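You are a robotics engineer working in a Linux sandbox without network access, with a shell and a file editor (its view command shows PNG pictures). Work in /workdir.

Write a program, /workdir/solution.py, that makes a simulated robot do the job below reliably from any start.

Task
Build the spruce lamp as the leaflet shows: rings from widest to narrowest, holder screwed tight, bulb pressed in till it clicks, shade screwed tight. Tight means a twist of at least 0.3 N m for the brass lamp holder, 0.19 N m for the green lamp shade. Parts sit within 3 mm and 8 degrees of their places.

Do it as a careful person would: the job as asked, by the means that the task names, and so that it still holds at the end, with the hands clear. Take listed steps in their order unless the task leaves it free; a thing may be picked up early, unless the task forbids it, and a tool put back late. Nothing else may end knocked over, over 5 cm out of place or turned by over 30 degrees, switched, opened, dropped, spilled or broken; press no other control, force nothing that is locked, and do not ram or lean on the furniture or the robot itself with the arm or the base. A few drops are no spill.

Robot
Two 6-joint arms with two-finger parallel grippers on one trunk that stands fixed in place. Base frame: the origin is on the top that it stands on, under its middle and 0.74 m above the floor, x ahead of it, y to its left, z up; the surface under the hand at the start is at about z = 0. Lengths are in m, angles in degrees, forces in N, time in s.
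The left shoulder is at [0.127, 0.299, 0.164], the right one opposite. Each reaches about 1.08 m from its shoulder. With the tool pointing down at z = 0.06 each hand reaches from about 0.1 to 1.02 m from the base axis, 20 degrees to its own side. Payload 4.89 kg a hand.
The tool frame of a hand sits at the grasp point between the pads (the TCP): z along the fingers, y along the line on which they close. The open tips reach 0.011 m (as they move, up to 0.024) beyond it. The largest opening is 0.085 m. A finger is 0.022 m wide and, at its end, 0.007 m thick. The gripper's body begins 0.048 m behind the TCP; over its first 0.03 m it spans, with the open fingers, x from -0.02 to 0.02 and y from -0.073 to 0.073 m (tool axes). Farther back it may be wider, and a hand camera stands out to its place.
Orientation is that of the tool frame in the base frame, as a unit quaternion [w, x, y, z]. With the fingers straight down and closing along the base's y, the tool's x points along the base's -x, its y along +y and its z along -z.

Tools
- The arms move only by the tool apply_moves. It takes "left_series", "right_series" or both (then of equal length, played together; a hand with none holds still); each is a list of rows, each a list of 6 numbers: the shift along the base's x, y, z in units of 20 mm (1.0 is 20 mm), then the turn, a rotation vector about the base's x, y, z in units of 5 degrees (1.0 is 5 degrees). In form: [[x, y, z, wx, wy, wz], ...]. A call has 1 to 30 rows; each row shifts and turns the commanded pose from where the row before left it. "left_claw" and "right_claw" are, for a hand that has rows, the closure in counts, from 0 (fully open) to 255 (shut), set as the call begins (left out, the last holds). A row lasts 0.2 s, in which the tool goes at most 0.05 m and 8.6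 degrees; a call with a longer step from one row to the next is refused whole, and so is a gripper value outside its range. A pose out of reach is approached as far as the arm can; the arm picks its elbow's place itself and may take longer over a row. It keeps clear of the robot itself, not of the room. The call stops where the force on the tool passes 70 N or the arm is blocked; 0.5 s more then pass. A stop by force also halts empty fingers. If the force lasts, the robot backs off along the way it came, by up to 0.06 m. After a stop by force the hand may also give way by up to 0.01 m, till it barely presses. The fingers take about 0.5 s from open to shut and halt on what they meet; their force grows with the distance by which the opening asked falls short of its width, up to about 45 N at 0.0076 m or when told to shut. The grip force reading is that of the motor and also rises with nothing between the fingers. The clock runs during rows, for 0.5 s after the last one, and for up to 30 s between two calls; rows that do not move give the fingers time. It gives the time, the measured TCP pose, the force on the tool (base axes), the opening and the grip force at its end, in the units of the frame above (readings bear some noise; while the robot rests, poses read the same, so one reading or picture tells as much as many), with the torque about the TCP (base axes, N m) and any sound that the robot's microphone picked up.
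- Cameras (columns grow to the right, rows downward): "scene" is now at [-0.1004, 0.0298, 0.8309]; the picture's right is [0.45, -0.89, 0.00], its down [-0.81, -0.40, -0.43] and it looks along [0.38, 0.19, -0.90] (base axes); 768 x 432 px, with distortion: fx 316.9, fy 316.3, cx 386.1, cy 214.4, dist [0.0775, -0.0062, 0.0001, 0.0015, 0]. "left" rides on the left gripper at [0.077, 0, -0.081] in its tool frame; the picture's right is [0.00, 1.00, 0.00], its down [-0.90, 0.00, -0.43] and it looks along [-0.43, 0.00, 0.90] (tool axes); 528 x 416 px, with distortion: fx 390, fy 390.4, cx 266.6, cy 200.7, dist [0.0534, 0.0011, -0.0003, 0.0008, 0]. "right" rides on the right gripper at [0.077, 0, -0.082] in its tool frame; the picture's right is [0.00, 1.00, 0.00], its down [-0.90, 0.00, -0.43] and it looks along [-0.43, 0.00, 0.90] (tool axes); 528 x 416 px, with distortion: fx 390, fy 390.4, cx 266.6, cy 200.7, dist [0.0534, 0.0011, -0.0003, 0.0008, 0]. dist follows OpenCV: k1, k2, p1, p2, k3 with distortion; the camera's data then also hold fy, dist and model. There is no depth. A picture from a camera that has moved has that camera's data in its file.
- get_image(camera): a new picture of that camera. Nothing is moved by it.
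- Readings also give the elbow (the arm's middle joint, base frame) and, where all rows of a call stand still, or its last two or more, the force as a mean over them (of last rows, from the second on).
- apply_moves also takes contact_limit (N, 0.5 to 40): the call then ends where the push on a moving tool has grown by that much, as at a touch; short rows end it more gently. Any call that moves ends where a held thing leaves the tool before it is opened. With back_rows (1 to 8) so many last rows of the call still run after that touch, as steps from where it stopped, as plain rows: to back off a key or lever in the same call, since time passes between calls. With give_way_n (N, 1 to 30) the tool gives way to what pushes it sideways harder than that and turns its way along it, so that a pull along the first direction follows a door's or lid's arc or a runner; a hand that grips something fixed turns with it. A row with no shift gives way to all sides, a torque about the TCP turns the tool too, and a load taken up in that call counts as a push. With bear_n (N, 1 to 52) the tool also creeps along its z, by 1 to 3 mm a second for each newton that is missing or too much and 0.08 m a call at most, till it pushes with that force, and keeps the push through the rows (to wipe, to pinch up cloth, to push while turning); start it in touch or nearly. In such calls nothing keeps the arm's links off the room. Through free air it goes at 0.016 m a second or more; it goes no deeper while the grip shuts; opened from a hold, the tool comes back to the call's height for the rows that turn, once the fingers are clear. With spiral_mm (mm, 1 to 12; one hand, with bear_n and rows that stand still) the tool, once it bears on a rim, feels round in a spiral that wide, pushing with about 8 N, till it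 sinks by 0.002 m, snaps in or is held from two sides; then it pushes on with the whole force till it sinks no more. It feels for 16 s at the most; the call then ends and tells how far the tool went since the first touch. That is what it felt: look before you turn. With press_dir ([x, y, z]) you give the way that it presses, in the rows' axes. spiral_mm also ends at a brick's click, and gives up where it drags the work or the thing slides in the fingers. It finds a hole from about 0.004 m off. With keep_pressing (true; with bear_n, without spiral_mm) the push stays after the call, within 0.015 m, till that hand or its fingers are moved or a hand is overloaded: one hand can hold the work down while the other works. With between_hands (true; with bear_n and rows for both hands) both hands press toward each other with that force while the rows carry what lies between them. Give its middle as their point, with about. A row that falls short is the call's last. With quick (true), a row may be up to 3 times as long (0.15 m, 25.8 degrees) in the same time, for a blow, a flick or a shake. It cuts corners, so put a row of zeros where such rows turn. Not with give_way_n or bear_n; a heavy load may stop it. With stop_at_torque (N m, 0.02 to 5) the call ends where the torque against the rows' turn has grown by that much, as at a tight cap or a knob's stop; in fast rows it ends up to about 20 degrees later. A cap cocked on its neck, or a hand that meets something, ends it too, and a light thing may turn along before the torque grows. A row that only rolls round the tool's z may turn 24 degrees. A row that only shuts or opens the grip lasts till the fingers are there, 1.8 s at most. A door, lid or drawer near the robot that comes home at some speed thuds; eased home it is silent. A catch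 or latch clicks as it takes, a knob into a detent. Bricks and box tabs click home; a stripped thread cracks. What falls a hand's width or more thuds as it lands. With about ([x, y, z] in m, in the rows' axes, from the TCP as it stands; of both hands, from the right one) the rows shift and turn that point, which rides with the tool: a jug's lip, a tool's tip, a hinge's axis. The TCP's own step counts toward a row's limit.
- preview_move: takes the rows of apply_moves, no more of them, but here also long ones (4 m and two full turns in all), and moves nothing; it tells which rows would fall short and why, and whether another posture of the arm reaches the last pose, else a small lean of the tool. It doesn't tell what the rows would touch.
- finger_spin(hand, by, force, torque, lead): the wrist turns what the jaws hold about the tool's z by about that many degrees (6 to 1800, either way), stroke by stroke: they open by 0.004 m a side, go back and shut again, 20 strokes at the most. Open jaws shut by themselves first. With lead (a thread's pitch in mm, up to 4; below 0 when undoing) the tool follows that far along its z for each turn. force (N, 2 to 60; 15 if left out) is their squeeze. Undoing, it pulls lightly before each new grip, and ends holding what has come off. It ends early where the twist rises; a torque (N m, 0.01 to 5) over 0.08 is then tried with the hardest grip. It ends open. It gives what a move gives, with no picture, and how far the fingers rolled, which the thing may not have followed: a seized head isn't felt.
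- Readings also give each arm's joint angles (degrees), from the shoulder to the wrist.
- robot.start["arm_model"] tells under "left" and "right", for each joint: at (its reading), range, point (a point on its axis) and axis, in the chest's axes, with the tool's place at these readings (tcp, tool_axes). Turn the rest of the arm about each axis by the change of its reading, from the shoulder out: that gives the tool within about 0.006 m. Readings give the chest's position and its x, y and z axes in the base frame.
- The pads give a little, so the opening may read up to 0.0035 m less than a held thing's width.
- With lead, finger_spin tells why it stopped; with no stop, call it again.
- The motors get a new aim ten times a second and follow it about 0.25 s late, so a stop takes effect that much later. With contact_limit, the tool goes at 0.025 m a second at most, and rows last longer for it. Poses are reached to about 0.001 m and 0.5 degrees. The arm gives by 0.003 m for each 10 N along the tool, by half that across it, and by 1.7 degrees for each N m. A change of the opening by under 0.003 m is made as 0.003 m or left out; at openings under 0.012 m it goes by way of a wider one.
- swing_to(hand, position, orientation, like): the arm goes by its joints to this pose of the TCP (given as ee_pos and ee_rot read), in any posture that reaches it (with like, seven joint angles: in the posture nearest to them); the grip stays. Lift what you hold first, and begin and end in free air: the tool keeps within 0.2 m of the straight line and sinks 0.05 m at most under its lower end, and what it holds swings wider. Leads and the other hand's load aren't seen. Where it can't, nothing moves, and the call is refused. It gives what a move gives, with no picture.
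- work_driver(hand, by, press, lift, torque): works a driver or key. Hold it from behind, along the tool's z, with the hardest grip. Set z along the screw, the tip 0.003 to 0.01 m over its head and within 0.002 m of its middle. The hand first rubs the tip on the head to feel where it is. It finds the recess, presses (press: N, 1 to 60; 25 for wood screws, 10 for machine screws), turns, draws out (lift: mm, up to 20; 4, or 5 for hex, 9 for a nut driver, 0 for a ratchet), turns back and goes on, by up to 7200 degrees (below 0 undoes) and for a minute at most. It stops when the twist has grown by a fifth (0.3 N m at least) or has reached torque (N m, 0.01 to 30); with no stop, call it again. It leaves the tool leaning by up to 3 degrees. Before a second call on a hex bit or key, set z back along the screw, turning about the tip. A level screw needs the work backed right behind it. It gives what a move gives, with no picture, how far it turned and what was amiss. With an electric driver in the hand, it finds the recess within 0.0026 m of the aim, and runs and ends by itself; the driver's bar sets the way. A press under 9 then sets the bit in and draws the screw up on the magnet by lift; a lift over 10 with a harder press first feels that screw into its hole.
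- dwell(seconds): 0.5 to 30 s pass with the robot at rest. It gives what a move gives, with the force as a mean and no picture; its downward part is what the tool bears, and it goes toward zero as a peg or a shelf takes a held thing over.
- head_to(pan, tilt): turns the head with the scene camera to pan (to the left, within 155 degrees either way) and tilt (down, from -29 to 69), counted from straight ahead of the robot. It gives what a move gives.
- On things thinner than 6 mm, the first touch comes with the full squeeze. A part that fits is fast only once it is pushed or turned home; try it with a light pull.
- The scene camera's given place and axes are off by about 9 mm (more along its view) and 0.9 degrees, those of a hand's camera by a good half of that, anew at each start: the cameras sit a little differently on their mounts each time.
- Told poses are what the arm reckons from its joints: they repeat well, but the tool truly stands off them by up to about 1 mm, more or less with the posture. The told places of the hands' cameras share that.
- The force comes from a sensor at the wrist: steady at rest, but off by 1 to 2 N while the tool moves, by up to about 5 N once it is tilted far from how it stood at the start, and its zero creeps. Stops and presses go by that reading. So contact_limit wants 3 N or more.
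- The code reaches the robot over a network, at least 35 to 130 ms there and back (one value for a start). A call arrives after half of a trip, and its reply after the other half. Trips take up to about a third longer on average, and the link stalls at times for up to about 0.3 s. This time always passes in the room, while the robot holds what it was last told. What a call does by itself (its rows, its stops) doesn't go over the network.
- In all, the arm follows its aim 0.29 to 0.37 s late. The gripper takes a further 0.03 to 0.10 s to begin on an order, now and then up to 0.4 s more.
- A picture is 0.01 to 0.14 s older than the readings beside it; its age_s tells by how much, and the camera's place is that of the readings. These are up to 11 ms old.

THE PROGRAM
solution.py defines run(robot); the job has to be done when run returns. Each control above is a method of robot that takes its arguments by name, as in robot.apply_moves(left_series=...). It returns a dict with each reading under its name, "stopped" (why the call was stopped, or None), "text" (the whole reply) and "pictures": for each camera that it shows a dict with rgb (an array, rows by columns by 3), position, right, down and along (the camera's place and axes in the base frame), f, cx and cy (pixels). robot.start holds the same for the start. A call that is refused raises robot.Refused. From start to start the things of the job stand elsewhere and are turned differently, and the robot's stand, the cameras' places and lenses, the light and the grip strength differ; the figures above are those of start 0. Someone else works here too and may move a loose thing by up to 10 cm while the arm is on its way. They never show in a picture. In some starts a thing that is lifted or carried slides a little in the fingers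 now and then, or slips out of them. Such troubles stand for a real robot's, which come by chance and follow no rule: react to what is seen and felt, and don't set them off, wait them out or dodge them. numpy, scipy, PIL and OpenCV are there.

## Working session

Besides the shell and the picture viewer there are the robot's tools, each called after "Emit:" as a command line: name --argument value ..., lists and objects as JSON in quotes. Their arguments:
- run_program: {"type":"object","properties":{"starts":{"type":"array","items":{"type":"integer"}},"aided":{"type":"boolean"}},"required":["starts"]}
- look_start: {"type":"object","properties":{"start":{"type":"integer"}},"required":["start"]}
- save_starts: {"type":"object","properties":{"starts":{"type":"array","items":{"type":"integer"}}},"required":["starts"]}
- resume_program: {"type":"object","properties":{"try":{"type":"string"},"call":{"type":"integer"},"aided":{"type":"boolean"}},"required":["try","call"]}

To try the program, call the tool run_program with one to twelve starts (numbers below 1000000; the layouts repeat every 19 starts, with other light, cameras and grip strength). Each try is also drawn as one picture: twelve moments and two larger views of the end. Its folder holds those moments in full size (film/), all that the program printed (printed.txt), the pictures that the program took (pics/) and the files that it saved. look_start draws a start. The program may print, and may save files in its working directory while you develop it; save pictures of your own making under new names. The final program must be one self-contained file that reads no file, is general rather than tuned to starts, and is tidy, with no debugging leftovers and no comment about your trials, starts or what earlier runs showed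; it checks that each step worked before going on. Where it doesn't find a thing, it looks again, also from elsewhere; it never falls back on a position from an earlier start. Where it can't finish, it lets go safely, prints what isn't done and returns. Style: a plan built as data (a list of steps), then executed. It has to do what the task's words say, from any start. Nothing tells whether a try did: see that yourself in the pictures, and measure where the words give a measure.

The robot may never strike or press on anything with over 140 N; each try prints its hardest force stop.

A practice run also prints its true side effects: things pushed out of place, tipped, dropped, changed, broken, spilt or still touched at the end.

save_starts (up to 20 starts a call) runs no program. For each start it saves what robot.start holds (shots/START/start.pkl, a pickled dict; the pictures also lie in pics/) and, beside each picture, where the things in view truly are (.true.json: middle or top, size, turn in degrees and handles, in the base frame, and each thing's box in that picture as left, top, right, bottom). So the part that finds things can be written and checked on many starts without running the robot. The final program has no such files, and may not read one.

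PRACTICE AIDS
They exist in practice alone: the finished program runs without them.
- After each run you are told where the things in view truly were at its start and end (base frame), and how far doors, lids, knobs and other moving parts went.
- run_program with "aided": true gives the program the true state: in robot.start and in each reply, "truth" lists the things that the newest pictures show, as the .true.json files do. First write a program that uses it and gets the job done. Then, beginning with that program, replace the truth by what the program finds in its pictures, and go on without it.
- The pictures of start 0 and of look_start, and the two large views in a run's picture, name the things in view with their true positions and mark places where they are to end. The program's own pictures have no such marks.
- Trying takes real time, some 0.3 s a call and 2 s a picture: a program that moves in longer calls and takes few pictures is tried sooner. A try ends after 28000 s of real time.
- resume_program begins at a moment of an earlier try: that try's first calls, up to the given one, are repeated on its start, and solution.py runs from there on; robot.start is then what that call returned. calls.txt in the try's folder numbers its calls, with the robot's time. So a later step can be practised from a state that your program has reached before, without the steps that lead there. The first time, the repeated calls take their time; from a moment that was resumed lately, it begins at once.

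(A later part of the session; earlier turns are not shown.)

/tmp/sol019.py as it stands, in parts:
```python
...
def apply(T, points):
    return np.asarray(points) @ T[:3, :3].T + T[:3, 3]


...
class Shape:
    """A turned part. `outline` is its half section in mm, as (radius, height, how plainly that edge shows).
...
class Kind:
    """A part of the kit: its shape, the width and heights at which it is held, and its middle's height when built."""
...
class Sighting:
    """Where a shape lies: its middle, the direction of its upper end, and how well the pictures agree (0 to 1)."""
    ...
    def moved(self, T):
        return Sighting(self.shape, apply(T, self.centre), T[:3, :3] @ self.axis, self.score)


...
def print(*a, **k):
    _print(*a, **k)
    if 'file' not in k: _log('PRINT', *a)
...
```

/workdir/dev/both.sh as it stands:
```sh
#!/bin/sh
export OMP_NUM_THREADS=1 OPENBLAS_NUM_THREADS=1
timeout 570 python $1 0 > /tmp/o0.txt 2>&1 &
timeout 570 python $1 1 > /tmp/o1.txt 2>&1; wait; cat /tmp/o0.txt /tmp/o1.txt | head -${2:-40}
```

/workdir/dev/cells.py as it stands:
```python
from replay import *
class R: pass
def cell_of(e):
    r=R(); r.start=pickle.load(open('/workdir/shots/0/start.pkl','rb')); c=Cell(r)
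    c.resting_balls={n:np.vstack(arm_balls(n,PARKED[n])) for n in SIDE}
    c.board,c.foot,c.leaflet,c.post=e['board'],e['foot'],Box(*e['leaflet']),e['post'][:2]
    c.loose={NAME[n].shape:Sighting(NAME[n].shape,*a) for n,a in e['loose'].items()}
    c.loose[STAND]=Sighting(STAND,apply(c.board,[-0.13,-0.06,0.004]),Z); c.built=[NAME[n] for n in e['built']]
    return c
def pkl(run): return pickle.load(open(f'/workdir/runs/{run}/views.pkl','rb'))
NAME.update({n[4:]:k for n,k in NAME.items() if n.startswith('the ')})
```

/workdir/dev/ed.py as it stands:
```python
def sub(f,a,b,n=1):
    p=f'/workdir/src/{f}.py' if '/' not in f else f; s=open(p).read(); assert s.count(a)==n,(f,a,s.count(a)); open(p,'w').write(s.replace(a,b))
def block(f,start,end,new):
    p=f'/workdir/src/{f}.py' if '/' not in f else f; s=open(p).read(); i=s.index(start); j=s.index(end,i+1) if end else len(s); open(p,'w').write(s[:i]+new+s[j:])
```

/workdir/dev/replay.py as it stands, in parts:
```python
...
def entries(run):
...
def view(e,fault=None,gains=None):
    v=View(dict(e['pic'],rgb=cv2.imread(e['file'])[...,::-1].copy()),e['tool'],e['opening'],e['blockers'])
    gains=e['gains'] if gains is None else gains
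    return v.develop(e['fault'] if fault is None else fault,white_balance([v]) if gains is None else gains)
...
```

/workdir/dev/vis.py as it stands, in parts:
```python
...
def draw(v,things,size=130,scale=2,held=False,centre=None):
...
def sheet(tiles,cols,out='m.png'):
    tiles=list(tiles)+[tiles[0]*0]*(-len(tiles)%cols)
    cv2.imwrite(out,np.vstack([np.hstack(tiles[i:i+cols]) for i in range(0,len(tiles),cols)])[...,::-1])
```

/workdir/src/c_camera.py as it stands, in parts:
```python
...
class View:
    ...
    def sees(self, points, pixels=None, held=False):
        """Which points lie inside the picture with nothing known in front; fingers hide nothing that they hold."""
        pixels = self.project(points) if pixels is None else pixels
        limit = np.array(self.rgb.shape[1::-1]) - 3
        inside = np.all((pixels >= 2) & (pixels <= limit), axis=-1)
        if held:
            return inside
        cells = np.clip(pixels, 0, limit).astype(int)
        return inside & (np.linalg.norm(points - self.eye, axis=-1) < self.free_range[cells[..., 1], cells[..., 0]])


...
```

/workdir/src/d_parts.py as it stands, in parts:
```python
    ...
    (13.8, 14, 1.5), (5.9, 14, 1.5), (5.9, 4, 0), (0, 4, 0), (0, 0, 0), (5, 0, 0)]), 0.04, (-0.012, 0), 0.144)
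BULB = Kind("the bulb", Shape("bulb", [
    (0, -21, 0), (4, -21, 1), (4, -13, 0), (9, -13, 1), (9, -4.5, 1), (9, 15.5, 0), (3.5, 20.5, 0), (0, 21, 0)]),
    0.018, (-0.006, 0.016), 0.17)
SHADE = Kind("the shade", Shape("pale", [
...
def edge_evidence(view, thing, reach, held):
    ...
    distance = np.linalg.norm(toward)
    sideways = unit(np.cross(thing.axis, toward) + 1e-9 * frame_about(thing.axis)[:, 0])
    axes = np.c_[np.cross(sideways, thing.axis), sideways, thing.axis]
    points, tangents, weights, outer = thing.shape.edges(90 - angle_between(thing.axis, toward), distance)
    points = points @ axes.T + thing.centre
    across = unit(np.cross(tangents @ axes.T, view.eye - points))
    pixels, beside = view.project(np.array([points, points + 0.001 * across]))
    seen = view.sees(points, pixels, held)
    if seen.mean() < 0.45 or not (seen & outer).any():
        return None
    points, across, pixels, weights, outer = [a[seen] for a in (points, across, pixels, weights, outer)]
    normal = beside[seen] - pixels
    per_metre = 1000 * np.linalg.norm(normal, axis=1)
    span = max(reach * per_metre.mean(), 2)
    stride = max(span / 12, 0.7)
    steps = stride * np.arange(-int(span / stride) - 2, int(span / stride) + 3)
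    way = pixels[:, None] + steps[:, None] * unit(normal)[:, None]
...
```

View /workdir/m.png

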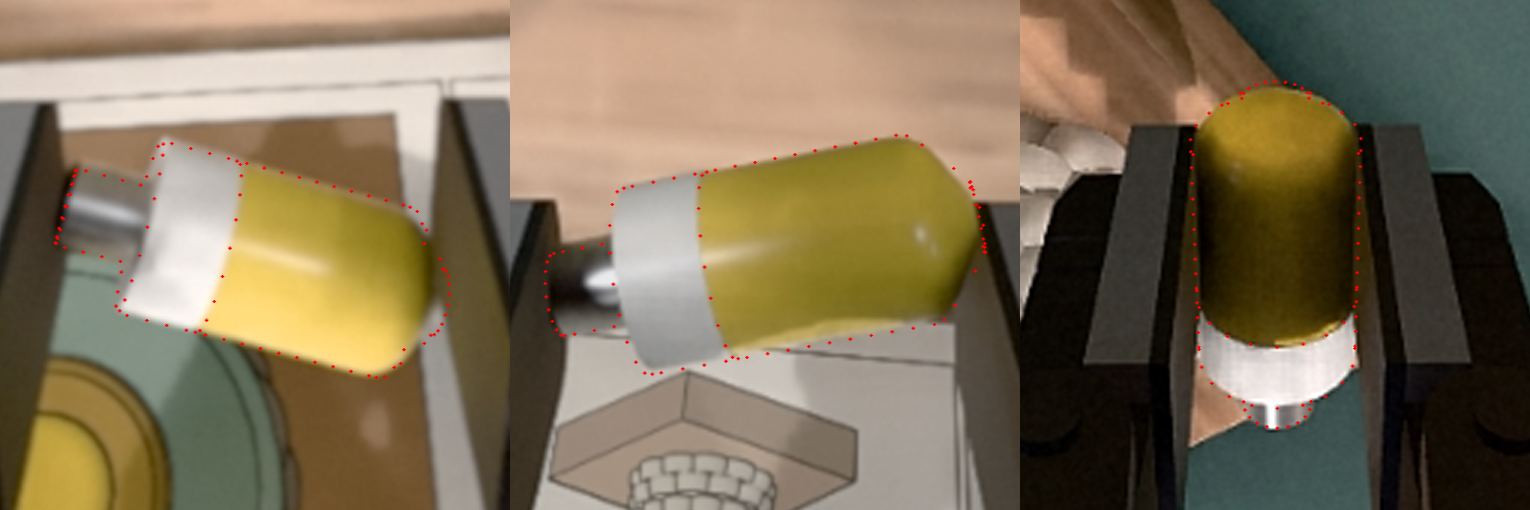

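```bash
cd /workdir; python - <<'E'
import sys; sys.path.insert(0,'dev')
from ed import *
sub('d_parts',"""    (0, -21, 0), (4, -21, 1), (4, -13, 0), (9, -13, 1), (9, -4.5, 1), (9, 15.5, 0), (3.5, 20.5, 0), (0, 21, 0)]),
    0.018, (-0.006, 0.016), 0.17)""","""    (0, -21, 0), (4, -21, 1), (4, -13, 0), (9, -13, 1), *GLASS_OUTLINE]), 0.018, (-0.006, 0.016), 0.17)""")
sub('d_parts','BULB = Kind(','''GLASS_OUTLINE = [(9, -4.7, 1), (9, 15.3, 0), (6.5, 18, 0), (2, 20.3, 0), (0, 21, 0)]
GLASS = Shape("yellow", [(0, -4.7, 0), *GLASS_OUTLINE])
BULB = Kind(''')
E
cd dev; cat > t.py <<'E'
from cells import *
def mg(th,view,mode):
    believed=th.moved(view.tool)
    def refit(slide,shift,tilt):
        return fit(Sighting(believed.shape,believed.centre-slide*Z,believed.axis),[view],(0.005,0.003,0.002,0.0015,0.001,0.001),shift,tilt,held=True)
    tl=(1.5,0.5)[mode]
    L=[refit(s,(0.0004,0.0004,0.002),tl) for s in (0,.004,.008)]+[refit(s,0.004,tl) for s in (0,.006)]
    m=[t.score+b for t,b in zip(L,[.1,.06,.06,0,0])]
    return L[np.argmax(m)].moved(np.linalg.inv(view.tool)) if L[np.argmax(m)].score>GOOD_SCORE else Sighting(th.shape,th.centre,th.axis)
runs=[os.path.basename(r) for r in sorted(glob.glob('/workdir/runs/01[69]_*'))]
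for run in runs[int(sys.argv[1])::2]:
    E=entries(run)
    for i,e in enumerate(E[:-2]):
        if e['by']=='pick' and e['held'] and e['held'][0]=='the bulb' and E[i+2]['by']=='lower_onto_lamp':
            V=[view(x) for x in E[i:i+3]]; tr=np.mean([apply(np.linalg.inv(x['tool']),x['truth']['the bulb']['centre']) for x in E[i+1:i+3] if 'the bulb' in x['truth']],0)
            s=f"{run[1:3]}_{run[9:]:2s} {(e['held'][1]-tr)[::2]*1000}"
            for sh,mode,off in ((BULB.shape,1,0*Z),(GLASS,0,0*Z),(GLASS,1,0*Z),(GLASS,1,-.004*Z),(GLASS,1,.004*X),(GLASS,1,.003*(X-Z))):
                th=Sighting(sh,*e['held'][1:]); sc=[]
                for v in V:
                    th=mg(th,v,mode); sc.append(round(th.score*100))
                    if v is V[0]: th.centre=th.centre+off
                s+=f"| {min(sc)} {(th.centre-tr)[::2]*1000} {np.degrees(np.arctan2(*th.axis[::2])-np.arctan2(*e['held'][2][::2])):.0f} "
            print(s)
E
./both.sh t.py | cut -c1-200
```

```text
16_1  [ 0.7 -1. ]| 0 [ 0.8 -0.4] -0 | 51 [ 0.4 -0.4] -0 | 53 [ 0.4 -0.4] -0 | 52 [ 2.8 -4.3] 0 | 47 [0.1 0. ] -0 | 49 [ 2.  -2.8] 0 
16_12 [0.7 1.1]| 0 [1.  0.7] -0 | 63 [0.9 0.6] -1 | 60 [1.  0.6] -0 | 52 [ 3.2 -3.4] -0 | 61 [1.  0.5] -0 | 61 [1.2 0.1] -0 
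16_14 [0.5 0.2]| 0 [0.2 0.8] 0 | 52 [0.2 0.5] -1 | 55 [0.2 0.5] -0 | 51 [ 2.4 -3.5] -0 | 56 [0.3 0.4] -0 | 52 [ 1.8 -2.5] -0 
16_8  [ 0.8 -0.6]| 0 [ 0.8 -0.2] 0 | 50 [ 0.5 -0.5] -0 | 52 [ 0.5 -0.5] -0 | 53 [ 2.9 -4.3] 0 | 49 [0.1 0.1] -0 | 52 [ 2.1 -2.9] 0 
19_0  [ 0.6 -1.4]| 0 [ 1.1 -1. ] -0 | 58 [ 0.7 -0.7] -1 | 55 [ 0.9 -0.7] -0 | 66 [  7.5 -11.8] -0 | 57 [ 0.9 -0.8] -0 | 63 [  7.5 -11.8] -0 
19_11 [ 1.3 -0.3]| 0 [ 1.1 -0.9] -0 | 56 [ 1.1 -0.7] 1 | 55 [ 0.9 -0.4] 0 | 52 [ 3.3 -4.2] 0 | 56 [ 0.6 -0.1] 0 | 57 [ 2.1 -2.3] 0 
19_14 [ 1.1 -0.5]| 0 [1.5 1. ] -0 | 54 [0.5 1.5] -0 | 50 [0.6 1.4] -0 | 50 [ 3.  -2.3] 0 | 48 [0.3 2. ] 0 | 53 [ 2.3 -1.1] 0 
19_2  [ 0.6 -3.3]| 0 [-1.9  2.1] 0 | 55 [-0.3 -1. ] 0 | 58 [ 1.1 -3.5] 0 | 67 [ 3.2 -7.3] -0 | 61 [ 1.2 -3.8] 0 | 66 [ 2.8 -6.5] -0 
19_10 [-0.3  0. ]| 0 [0.8 0.5] -0 | 57 [0.6 0.5] -1 | 53 [0.8 0.5] -0 | 56 [ 3.1 -3.1] -0 | 55 [0.8 0.4] -0 | 57 [ 2.6 -2.2] -0 
19_12 [0.4 0.4]| 0 [ 0.9 -0.1] 0 | 61 [ 1.1 -0.9] -1 | 60 [ 1.  -0.7] -0 | 54 [  6.6 -10.9] -0 | 59 [ 1.1 -0.7] -0 | 52 [  6.3 -10.5] -0 
19_6  [ 0.4 -1.9]| 0 [ 0.3 -1.4] 0 | 58 [ 1.4 -1.3] 1 | 59 [ 1.3 -1.4] 0 | 53 [ 3.8 -6. ] -0 | 59 [ 1.  -0.8] 0 | 52 [ 2.9 -4.3] 0 
```

```bash
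cd /workdir; python - <<'E'
import sys; sys.path.insert(0,'dev')
from ed import *
sub('c_camera','''        """Which points lie inside the picture with nothing known in front; fingers hide nothing that they hold."""''','''        """Which points lie inside the picture with nothing known in front; of a held thing, those off the pads."""''')
sub('c_camera',"""            return inside
""","""            return inside & (np.abs((points - self.tool[:3, 3]) @ self.tool[:3, 1]) < self.opening / 2 - 0.001)
""")
sub('d_parts',"seen.mean() < 0.45 or","seen.mean() < (0.3 if held else 0.45) or")
E
cd dev; ./both.sh t.py | cut -c1-200
```

```text
16_1  [ 0.7 -1. ]| 0 [ 0.4 -0.4] -0 | 87 [ 0.4 -0.5] -1 | 86 [ 0.4 -0.3] -0 | 82 [ 2.2 -3.3] 0 | 83 [0.1 0.1] -0 | 85 [ 1.5 -2. ] 0 
16_12 [0.7 1.1]| 0 [0.9 0.8] -0 | 79 [0.7 0.7] -2 | 76 [0.6 1. ] -0 | 70 [ 2.7 -2.5] -0 | 75 [0.6 1. ] -0 | 71 [ 2.2 -1.5] -0 
16_14 [0.5 0.2]| 0 [-0.2  1.3] 0 | 70 [0.  0.7] -1 | 73 [0.  0.8] -0 | 60 [ 2.3 -3.4] -0 | 72 [0.2 0.6] -0 | 75 [  7.3 -12.4] -0 
16_8  [ 0.8 -0.6]| 0 [ 0.4 -0.3] -0 | 80 [ 0.2 -0.2] -2 | 80 [ 0.6 -0.6] -0 | 78 [ 2.5 -3.6] 0 | 87 [ 1.2 -1.5] 0 | 85 [ 1.8 -2.4] 0 
19_0  [ 0.6 -1.4]| 0 [ 1. -1.] -0 | 73 [ 0.4 -0.3] -2 | 75 [ 0.6 -0.4] -0 | 69 [  9.9 -15.9] -0 | 76 [ 0.7 -0.4] -0 | 71 [ 2.4 -3. ] -0 
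19_11 [ 1.3 -0.3]| 47 [ 6.2 -8.7] -0 | 83 [0.4 0. ] -1 | 89 [0.4 0.2] -0 | 85 [ 2.  -2.1] 0 | 88 [0.1 0.6] -0 | 89 [ 1.3 -1. ] 0 
19_14 [ 1.1 -0.5]| 0 [0.7 0.9] -1 | 86 [0.6 1. ] -2 | 81 [0.7 1.2] -0 | 85 [ 2.7 -1.8] 0 | 89 [ 2.1 -0.9] 0 | 86 [ 2.2 -0.9] 0 
19_2  [ 0.6 -3.3]| 0 [-2.   2.1] 0 | 67 [ 0.5 -2.5] 0 | 60 [-0.6 -0.6] 0 | 63 [ 1.5 -4.3] -0 | 60 [-0.4 -0.8] 0 | 66 [ 1.1 -3.6] -0 
19_10 [-0.3  0. ]| 0 [0.8 0.5] -0 | 84 [0.6 0.4] -2 | 84 [0.8 0.4] -0 | 82 [ 2.8 -2.7] -0 | 86 [0.9 0.3] -0 | 86 [ 2.4 -2. ] -0 
19_12 [0.4 0.4]| 0 [0.8 0.1] 0 | 73 [-0.2  0.9] -3 | 74 [ 0.8 -0.2] -0 | 62 [ 3.  -4.1] -0 | 76 [ 0.7 -0.1] -0 | 68 [ 2.4 -3.1] -0 
19_6  [ 0.4 -1.9]| 0 [ 1.2 -1.2] 0 | 82 [ 1.2 -1. ] 2 | 86 [ 0.8 -0.5] 0 | 81 [ 0.6 -0.2] 0 | 86 [ 0.5 -0.1] 0 | 80 [ 0.5 -0.1] 0 
```

```bash
cd /workdir/dev; python - <<'E'
s=open('t.py').read()
i=s.index("    tl=(1.5"); j=s.index("    return L[np")
s=s[:i]+"""    L=[refit(s,(0.002,0.003)[mode],0.5) for s in (0,.004,.008)]
    m=[t.score-15*np.linalg.norm(t.centre-believed.centre) for t in L]
"""+s[j:]
s=s.replace("(BULB.shape,1,0*Z),","").replace("(GLASS,1,.004*X)","(GLASS,1,.007*X)")
open('t.py','w').write(s)
E
./both.sh t.py | cut -c1-200
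```

```text
16_1  [ 0.7 -1. ]| 90 [ 0.6 -0.7] -0 | 88 [ 0.8 -1. ] -0 | 86 [ 1.  -1.3] -0 | 86 [ 1.1 -1.3] -0 | 86 [ 0.9 -1. ] -0 
16_12 [0.7 1.1]| 76 [0.5 1.3] -0 | 76 [0.4 1.5] -0 | 65 [  9.4 -14.4] -0 | 76 [0.5 1.4] -0 | 74 [0.4 1.4] -0 
16_14 [0.5 0.2]| 73 [-0.3  1.4] -0 | 73 [-0.3  1.4] -0 | 68 [  8.5 -14.7] -0 | 72 [-0.3  1.4] -0 | 69 [-0.3  1.4] -0 
16_8  [ 0.8 -0.6]| 85 [ 0.6 -0.6] -0 | 88 [ 0.7 -0.8] -0 | 88 [ 1.  -1.1] -0 | 87 [ 0.8 -0.9] -0 | 86 [ 0.8 -0.9] -0 
19_0  [ 0.6 -1.4]| 73 [ 0.9 -0.8] -0 | 72 [ 1.6 -1.9] -0 | 71 [ 4.9 -7.2] -0 | 73 [ 1.5 -1.8] -0 | 69 [ 1.6 -1.9] -0 
19_11 [ 1.3 -0.3]| 88 [0.4 0.2] -0 | 88 [ 0.7 -0.2] -0 | 88 [ 0.7 -0.2] -0 | 88 [ 0.8 -0.4] -0 | 88 [ 0.7 -0.1] -0 
19_14 [ 1.1 -0.5]| 88 [ 1.8 -0.4] -0 | 88 [ 2.1 -0.9] -0 | 88 [ 2.2 -0.9] -0 | 86 [ 2.1 -0.9] -0 | 86 [ 2.2 -1. ] -0 
19_2  [ 0.6 -3.3]| 69 [ 1.  -3.3] -0 | 67 [ 1.2 -3.7] -0 | 69 [ 1.5 -4.3] -0 | 66 [ 1.3 -4. ] -0 | 67 [ 1.3 -3.9] -0 
19_10 [-0.3  0. ]| 86 [0.9 0.3] -0 | 87 [0.9 0.3] -0 | 87 [1.  0.1] -0 | 87 [0.9 0.3] -0 | 87 [0.9 0.3] -0 
19_12 [0.4 0.4]| 69 [0.2 0.6] -0 | 74 [0.2 0.6] -0 | 61 [  8.9 -14.8] -0 | 73 [0.3 0.6] -0 | 69 [0.4 0.4] -0 
19_6  [ 0.4 -1.9]| 88 [0.3 0.2] -0 | 89 [0.  0.5] -0 | 82 [0.3 0.1] 0 | 88 [0.2 0.3] -0 | 89 [0.3 0.2] -0 
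```

```bash
cd /workdir/dev; cp t.py tbulb.py; cat > t.py <<'E'
from cells import *
T=[];M=[]
for run in ('019_start2','016_start12','019_start0'):
  E=entries(run)
  H=[e for e in E if e['held'] and e['held'][0]=='the bulb'][-3:]
  tr=np.mean([apply(np.linalg.inv(x['tool']),x['truth']['the bulb']['centre']) for x in H if 'the bulb' in x['truth']],0)
  for e in H:
    v=view(e); th=Sighting(GLASS,tr,H[0]['held'][2]).moved(e['tool']); T.append(draw(v,[th],130,2)[:,45:215])
    v.rgb=np.uint8(np.dstack([v.colours['yellow'],v.colours['yellow'],v.colours['white']])*255); M.append(draw(v,[th],130,2)[:,45:215])
sheet(T+M,9)
E
python t.py | head
```

```text
(no output)
```

View /workdir/m.png

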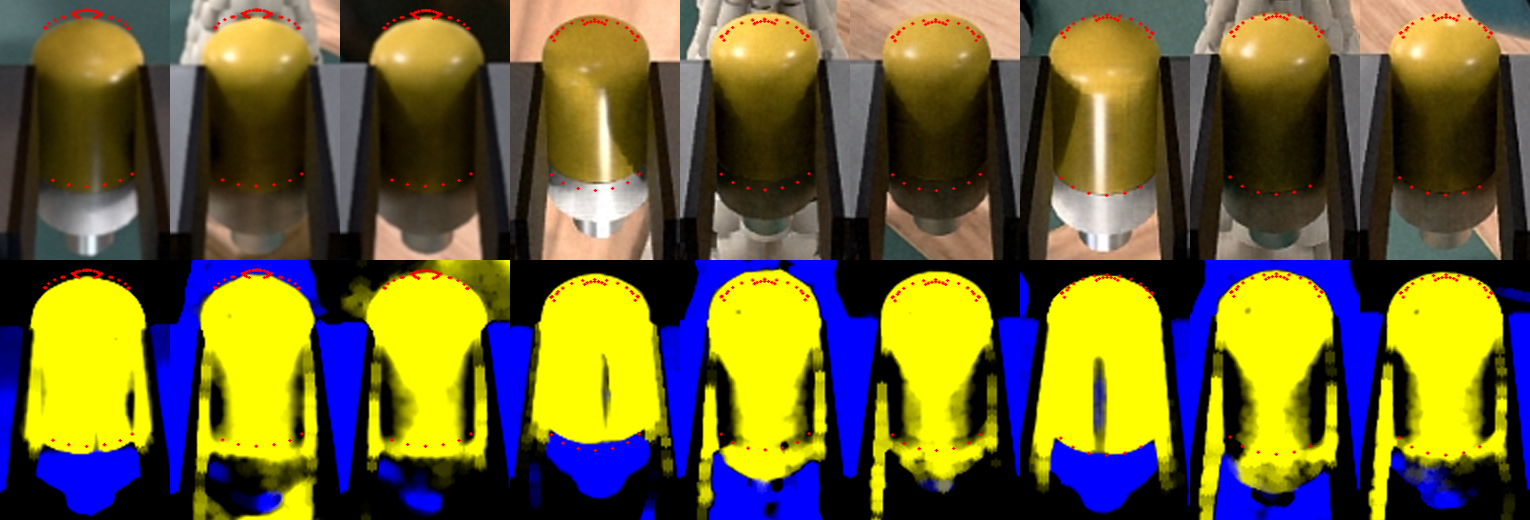

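```bash
cd /workdir && ls src dev && wc -l src/*.py && cat src/a_geometry.py src/b_arm.py src/f_motion.py
```

```text
dev:
base.py
both.sh
calib0.py
cells.py
collect1.py
collect2.py
data.py
e1.py
e10.py
e11.py
e2.py
e3.py
e4.py
e5.py
e6.py
e7.py
e8.py
ed.py
hooks.py
layouts.py
lint.py
mc.py
mkchaos.py
replay.py
simple.py
surveys.py
t.py
t2.py
tbulb.py
tparts.py
tplan.py
tshade.py
tune.py
vis.py

src:
a_geometry.py
b_arm.py
c_camera.py
d_parts.py
e_finders.py
f_motion.py
g_cell.py
h_planning.py
i_skills.py
j_plan.py
  117 src/a_geometry.py
  102 src/b_arm.py
  194 src/c_camera.py
  196 src/d_parts.py
  169 src/e_finders.py
  162 src/f_motion.py
  106 src/g_cell.py
  192 src/h_planning.py
  376 src/i_skills.py
   43 src/j_plan.py
 1657 total
"""Builds the spruce lamp: six rings, the holder, the bulb and the shade, in that order.

Lengths are in metres, angles in degrees. A pose is a 4 x 4 matrix in the base frame.
"""
import heapq
from dataclasses import dataclass
from itertools import islice

import cv2
import numpy as np
from scipy import ndimage
from scipy.optimize import least_squares
from scipy.spatial.transform import Rotation

# ----------------------------------------------------------------------------- geometry

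X, Y, Z = np.eye(3)


class Setback(Exception):
    """A step did not work out; the message says what was seen or felt."""


def unit(v):
    v = np.asarray(v, float)
    return v / np.maximum(np.linalg.norm(v, axis=-1, keepdims=True), 1e-12)


def turn(axis, degrees):
    return Rotation.from_rotvec(unit(axis) * np.radians(degrees)).as_matrix()


def heading(degrees):
    return turn(Z, degrees)[:, 0]


def angle_between(a, b):
    return float(np.degrees(np.arccos(np.clip(unit(a) @ unit(b), -1, 1))))


def pose(point, axes=None):
    T = np.eye(4)
    T[:3, 3] = point
    if axes is not None:
        T[:3, :3] = axes
    return T


def shifted(T, offset):
    return pose(T[:3, 3] + offset, T[:3, :3])


def apply(T, points):
    return np.asarray(points) @ T[:3, :3].T + T[:3, 3]


def frame_about(axis):
    """Right-handed axes whose third is the given one."""
    axis = unit(axis)
    first = unit(np.cross(Y if abs(axis[1]) < 0.9 else X, axis))
    return np.c_[first, np.cross(axis, first), axis]


def pointing_down(yaw):
    """Tool axes with the fingers straight down and the hand camera looking toward this heading."""
    return turn(Z, yaw) @ np.diag([-1.0, 1.0, -1.0])


def difference(A, B):
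    """Shift and rotation vector (degrees) that take pose A to pose B."""
    return B[:3, 3] - A[:3, 3], Rotation.from_matrix(B[:3, :3] @ A[:3, :3].T).as_rotvec(degrees=True)


def between(A, B, share):
    shift, spin = difference(A, B)
    return pose(A[:3, 3] + share * shift, Rotation.from_rotvec(share * spin, degrees=True).as_matrix() @ A[:3, :3])


@dataclass
class Box:
    place: np.ndarray
    half: tuple

    def distance(self, points):
        d = np.abs((points - self.place[:3, 3]) @ self.place[:3, :3]) - self.half
        return np.linalg.norm(np.maximum(d, 0), axis=-1) + np.minimum(d.max(-1), 0)


@dataclass
class Cylinder:
    centre: np.ndarray
    axis: np.ndarray
    radius: float
    half: float

    def distance(self, points):
        offset = points - self.centre
        along = offset @ self.axis
        across = np.sqrt(np.maximum((offset ** 2).sum(-1) - along ** 2, 0)) - self.radius
        along = np.abs(along) - self.half
        return np.hypot(np.maximum(across, 0), np.maximum(along, 0)) + np.minimum(np.maximum(across, along), 0)


def clearance(balls, solids):
    """Least gap between balls (..., n, 4: centre and radius) and solids."""
    return np.min([(solid.distance(balls[..., :3]) - balls[..., 3]).min(-1) for solid in solids], axis=0)


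def ball_chain(a, b, radius):
    count = int(np.linalg.norm(np.subtract(b, a)) / radius) + 2
    return np.c_[np.linspace(a, b, count), np.full(count, radius)]


def carried(T, balls):
    return np.c_[apply(T, balls[:, :3]), balls[:, 3]]


# ----------------------------------------------------------------------------- the robot's build

SIDE = {"left": -1, "right": 1}
OTHER = {"left": "right", "right": "left"}
SHOULDER = {"left": np.array([0.06, 0.42, 0.164]), "right": np.array([0.06, -0.42, 0.164])}
UPPER_ARM, FOREARM, WRIST_OFFSET, WRIST_LINK, HAND_LENGTH = 0.425, 0.392, 0.134, 0.1, 0.242
JOINT_LOW = np.array([-166, -90, 12, -60, 20, -170])
JOINT_HIGH = np.array([166, 105, 158, 265, 160, 170])
PARKED = {"left": np.array([-160.0, 0, 75, 75, 90, 0]), "right": np.array([-10.0, 0, 75, 75, 90, 0])}
FULL_OPENING = 0.085
MAST = [Cylinder(np.array([0, 0, 0.055]), Z, 0.05, 0.055), Box(pose([-0.01, 0, 0.113]), (0.087, 0.032, 0.014)),
        Cylinder(np.array([-0.07, 0, 0.48]), unit([-0.18, 0, 1]), 0.025, 0.37)]


def linkage(hand, joints):
    """Sideways direction of the arm's plane, elbow, wrist (both in that plane), wrist link and tool pose."""
    side, q = SIDE[hand], np.radians(joints)
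    ahead = np.array([np.cos(q[0]), side * np.sin(q[0]), 0])
    inward = side * np.cross(Z, ahead)
    elbow = SHOULDER[hand] + UPPER_ARM * (np.sin(q[1]) * ahead + np.cos(q[1]) * Z)
    wrist = elbow + FOREARM * (np.sin(q[1] + q[2]) * ahead + np.cos(q[1] + q[2]) * Z)
    pitch = q[1] + q[2] - q[3]
    link = np.cos(pitch) * ahead - np.sin(pitch) * Z
    z = -(np.sin(pitch) * ahead + np.cos(pitch) * Z) * np.sin(q[4]) + inward * np.cos(q[4])
    x = -link * np.cos(q[5]) - np.cross(z, link) * np.sin(side * q[5])
    point = wrist + WRIST_OFFSET * inward + WRIST_LINK * link + HAND_LENGTH * z
    return inward, elbow, wrist, link, pose(point, np.c_[x, np.cross(z, x), z])


def tool_pose(hand, joints):
    return linkage(hand, joints)[-1]


def joints_for(hand, T):
    """Elbow-up joint angles for a tool pose, or None where it is out of the joints' range."""
    side, x, z = SIDE[hand], T[:3, 0], T[:3, 2]
    centre = T[:3, 3] - HAND_LENGTH * z - SHOULDER[hand]
    reach = np.hypot(*centre[:2])
    if reach < WRIST_OFFSET + 0.02:
        return None
    bearing = np.arctan2(centre[1], centre[0]) - np.arcsin(side * WRIST_OFFSET / reach)
    ahead = np.array([np.cos(bearing), np.sin(bearing), 0])
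    pitch = np.arctan2(-z @ ahead, -z[2])
    link = np.cos(pitch) * ahead - np.sin(pitch) * Z
    wrist = centre - WRIST_LINK * link
    bend = ((wrist @ ahead) ** 2 + wrist[2] ** 2 - UPPER_ARM ** 2 - FOREARM ** 2) / (2 * UPPER_ARM * FOREARM)
    if abs(bend) > 1:
        return None
    elbow = np.arccos(bend)
    lift = np.arctan2(wrist @ ahead, wrist[2]) - np.arctan2(FOREARM * np.sin(elbow), UPPER_ARM + FOREARM * bend)
    swivel = np.arccos(np.clip(side * z @ np.cross(Z, ahead), -1, 1))
    roll = side * np.arctan2(-x @ np.cross(z, link), -x @ link)
    joints = np.degrees([side * bearing, lift, elbow, lift + elbow - pitch, swivel, roll])
    joints[0] = (joints[0] + 180) % 360 - 180
    joints[3] = (joints[3] + 76) % 360 - 76
    return joints if np.all((JOINT_LOW <= joints) & (joints <= JOINT_HIGH)) else None


def tip_reach(opening):
    """How far the finger tips stand beyond the tool's origin at this opening."""
    return np.sqrt(0.0575 ** 2 - (0.037 - (FULL_OPENING - opening) / 2) ** 2) - 0.033


def hand_balls(opening):
    """The gripper and its camera as balls in the tool frame."""
    tip, half, chains = tip_reach(opening), opening / 2, []
    for side in (-1, 1):
        for x in (-0.008, 0, 0.008):
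            chains.append(ball_chain([x, side * (half + 0.0035), tip - 0.0035],
                                     [x, side * (half + 0.0035), tip - 0.02], 0.0035)[::2])
        for x in (-0.005, 0.005):
            chains.append(ball_chain([x, side * (half + 0.008), tip - 0.011],
                                     [x, side * (half + 0.009), tip - 0.036], 0.006))
            chains.append(ball_chain([x, side * (half + 0.015), tip - 0.048],
                                     [x, side * (0.05 + half / 5), -0.064], 0.013))
        chains.append(ball_chain([-0.044, side * 0.007, -0.086], [-0.044, side * 0.007, -0.114], 0.01))
    chains.append(ball_chain([0, -0.04, -0.068], [0, 0.04, -0.068], 0.02))
    chains.append(ball_chain([0, 0, -0.1], [0, 0, -0.16], 0.04))
    chains.append(ball_chain([0.05, 0, -0.1], [0.08, 0, -0.094], 0.022))
    return np.vstack(chains)


def arm_balls(hand, joints):
    """An arm without its gripper as balls: the trunk end (base to elbow), the forearm and the wrist."""
    inward, elbow, wrist, link, T = linkage(hand, joints)
    shoulder, z = SHOULDER[hand], T[:3, 2]
    knee = wrist + WRIST_OFFSET * inward
    trunk = [ball_chain(shoulder - 0.15 * Z, shoulder - 0.11 * Z, 0.072),
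             ball_chain(shoulder - 0.08 * Z, shoulder + 0.02 * Z, 0.06),
             ball_chain(shoulder + 0.04 * inward, shoulder + 0.158 * inward, 0.06),
             ball_chain(shoulder + 0.138 * inward, elbow + 0.138 * inward, 0.05),
             ball_chain(elbow + 0.027 * inward, elbow + 0.147 * inward, 0.056)]
    hinge = [ball_chain(wrist - 0.013 * inward, knee, 0.04),
             ball_chain(knee - 0.02 * link, knee + WRIST_LINK * link, 0.04),
             ball_chain(knee + WRIST_LINK * link - 0.02 * z, knee + WRIST_LINK * link + 0.07 * z, 0.04)]
    return np.vstack(trunk), ball_chain(elbow + 0.007 * inward, wrist + 0.007 * inward, 0.038), np.vstack(hinge)


def ball_gap(a, b):
    return (np.linalg.norm(a[:, None, :3] - b[None, :, :3], axis=-1) - a[:, None, 3] - b[None, :, 3]).min()


# ----------------------------------------------------------------------------- moving an arm

ROW_SHIFT, ROW_TURN, ROWS_PER_CALL = 0.02, 5.0, 30
STILL = [0.0] * 6


def row(shift=(0, 0, 0), spin=(0, 0, 0)):
    return [float(v) for v in np.r_[np.divide(shift, ROW_SHIFT), np.divide(spin, ROW_TURN)]]


class Arm:
    """One arm with its gripper and camera. It keeps track of the commanded pose, which rows add to."""

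    def __init__(self, cell, hand):
        self.cell, self.hand = cell, hand
        self.aim = self.pose
        self.camera_fault, self.camera_gains = np.eye(4), None
        self.held = self.picked_at = None

    def reading(self, name):
        return np.array(self.cell.readings[f"{self.hand}_{name}"], float)

    @property
    def pose(self):
        return pose(self.reading("ee_pos"), Rotation.from_quat(np.roll(self.reading("ee_rot"), -1)).as_matrix())

    @property
    def joints(self):
        return np.delete(self.reading("joint angles"), 2)

    @property
    def opening(self):
        return float(self.reading("gripper_width"))

    @property
    def balls(self):
        return np.vstack([hand_balls(self.opening)] + ([self.held.thing.rims] if self.held else []))

    def look(self):
        picture = self.cell.robot.get_image(camera=self.hand)["pictures"][self.hand]
        view = View(picture, self.pose, self.opening, arm_balls(self.hand, self.joints)[0])
        return view.develop(self.camera_fault, white_balance([view]) if self.camera_gains is None
                            else self.camera_gains)

    def send(self, rows, **options):
        """Plays rows in one call and returns why it stopped, if it did."""
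        reply = self.cell.readings = self.cell.robot.apply_moves(**{f"{self.hand}_series": rows}, **options)
        self.cell.sounds += str(reply.get("heard") or "")
        stop = reply["stopped"] or ("the pose is out of reach" if "out of reach" in reply["text"] else None)
        for step in rows:
            self.aim = pose(self.aim[:3, 3] + ROW_SHIFT * np.array(step[:3]),
                            Rotation.from_rotvec(ROW_TURN * np.array(step[3:]), degrees=True).as_matrix()
                            @ self.aim[:3, :3])
        if stop or "bear_n" in options:
            self.aim = self.pose
        if self.held and ("left the tool" in (stop or "") or self.opening < 0.004):
            name, self.held = self.held.kind.name, None
            raise Setback(f"{name} slipped out of the fingers")
        return stop

    def follow(self, poses, step=0.045, **options):
        """Goes through poses along straight lines; returns why it stopped on the way, if it did."""
        rows = []
        for A, B in zip([self.aim, *poses], poses):
            shift, spin = difference(A, B)
            count = int(max(np.linalg.norm(shift) / step, np.linalg.norm(spin) / 8.3)) + 1
            rows += [row(shift / count, spin / count)] * count
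        rows.append(STILL)
        for first in range(0, len(rows), ROWS_PER_CALL):
            stop = self.send(rows[first:first + ROWS_PER_CALL], **options)
            if stop:
                return stop
        self.aim = between(self.aim, self.pose, 0.3)
        return None

    def go(self, *poses, **options):
        stop = self.follow(poses, **options)
        if stop:
            raise Setback(f"the {self.hand} hand stopped on its way: {stop.split(';')[0]}")

    def set_opening(self, opening):
        counts = int(np.clip(round(255 * (1 - opening / FULL_OPENING)), 0, 255))
        self.send([STILL], **{f"{self.hand}_claw": counts})

    def let_go(self, opening):
        self.held = None
        self.set_opening(opening)

    def fits(self, joints, balls, solids, margin):
        """Whether the arm, with these balls on its tool, keeps off the solids and the robot itself."""
        if joints is None:
            return False
        trunk, forearm, wrist = arm_balls(self.hand, joints)
        tool = carried(tool_pose(self.hand, joints), balls)
        other = self.cell.resting_balls[OTHER[self.hand]]
        whole = np.vstack([trunk, forearm, wrist, tool])
        return (clearance(tool, solids) > margin and clearance(np.vstack([forearm, wrist]), solids) > 0.015
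                and clearance(whole, MAST) > 0.004 and ball_gap(tool, trunk) > 0.024
                and ball_gap(wrist, trunk) > 0.036 and ball_gap(whole, other) > 0.018)

    def reaches(self, poses, onward):
        """Asks the robot whether it could go along a way from where it stands, and then through further poses."""
        picks = np.unique(np.linspace(0, len(poses) - 1, ROWS_PER_CALL - len(onward)).round().astype(int))
        stops = [self.aim, *[poses[k] for k in picks], *onward]
        rows = [row(*difference(A, B)) for A, B in zip(stops, stops[1:])]
        try:
            return "fall short" not in self.cell.robot.preview_move(**{f"{self.hand}_series": rows})["text"]
        except self.cell.robot.Refused:
            return False

    def joint_line(self, start, end):
        """Joint angles between two postures, about one row apart."""
        coarse = [tool_pose(self.hand, q) for q in np.linspace(start, end, 9)]
        pace = max(max(np.linalg.norm(shift) / 0.042, np.linalg.norm(spin) / 7.8)
                   for shift, spin in map(difference, coarse, coarse[1:]))
        return list(np.linspace(start, end, int(8 * pace) + 2)[1:])

    def route(self, T, onward=()):
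        """Poses of a free way to T: direct if that is clear, else by way of raised poses.

        None if there is no way, or if the arm could not go on from T through the `onward` poses.
        """
        start, end = self.joints, joints_for(self.hand, T)
        if end is None:
            return None
        balls, solids = self.balls, self.cell.solids()
        ends = [(place[:3, 3], clearance(carried(place, balls), solids) - 0.002) for place in (self.aim, T)]

        def margin(joints):
            point = tool_pose(self.hand, joints)[:3, 3]
            return min([0.02] + [room + 0.1 * np.linalg.norm(point - end) for end, room in ends])

        upright = (start + end) / 2
        upright[1:5] = -5, 85, 80, 90
        ways = [[]]
        for height in (0.14, 0.22, 0.28, 0.34, 0.4):
            ways.append([joints_for(self.hand, shifted(place, (height - place[2, 3]) * Z))
                         for place in (self.aim, T) if place[2, 3] < height - 0.005])
        ways += [way[:1] + [upright] + way[1:] for way in ways]
        for way in ways:
            if any(q is None for q in way):
                continue
            stops = [start] + way + [end]
            line = [q for a, b in zip(stops, stops[1:]) for q in self.joint_line(a, b)]
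            halves = (np.array(line) + np.array([start] + line[:-1])) / 2
            if all(self.fits(q, balls, solids, margin(q)) for q in [*line[:-1], *halves[1:]]):
                poses = [tool_pose(self.hand, q) for q in line[:-1]] + [T]
                if self.reaches(poses, onward):
                    return poses
        return None

    def travel(self, T):
        poses = self.route(T)
        if poses is None:
            raise Setback(f"the {self.hand} hand has no free way to {np.round(T[:3, 3], 2)}")
        self.go(*poses)

    def park(self):
        if np.abs(self.joints - PARKED[self.hand]).max() > 3:
            self.travel(tool_pose(self.hand, PARKED[self.hand]))
```

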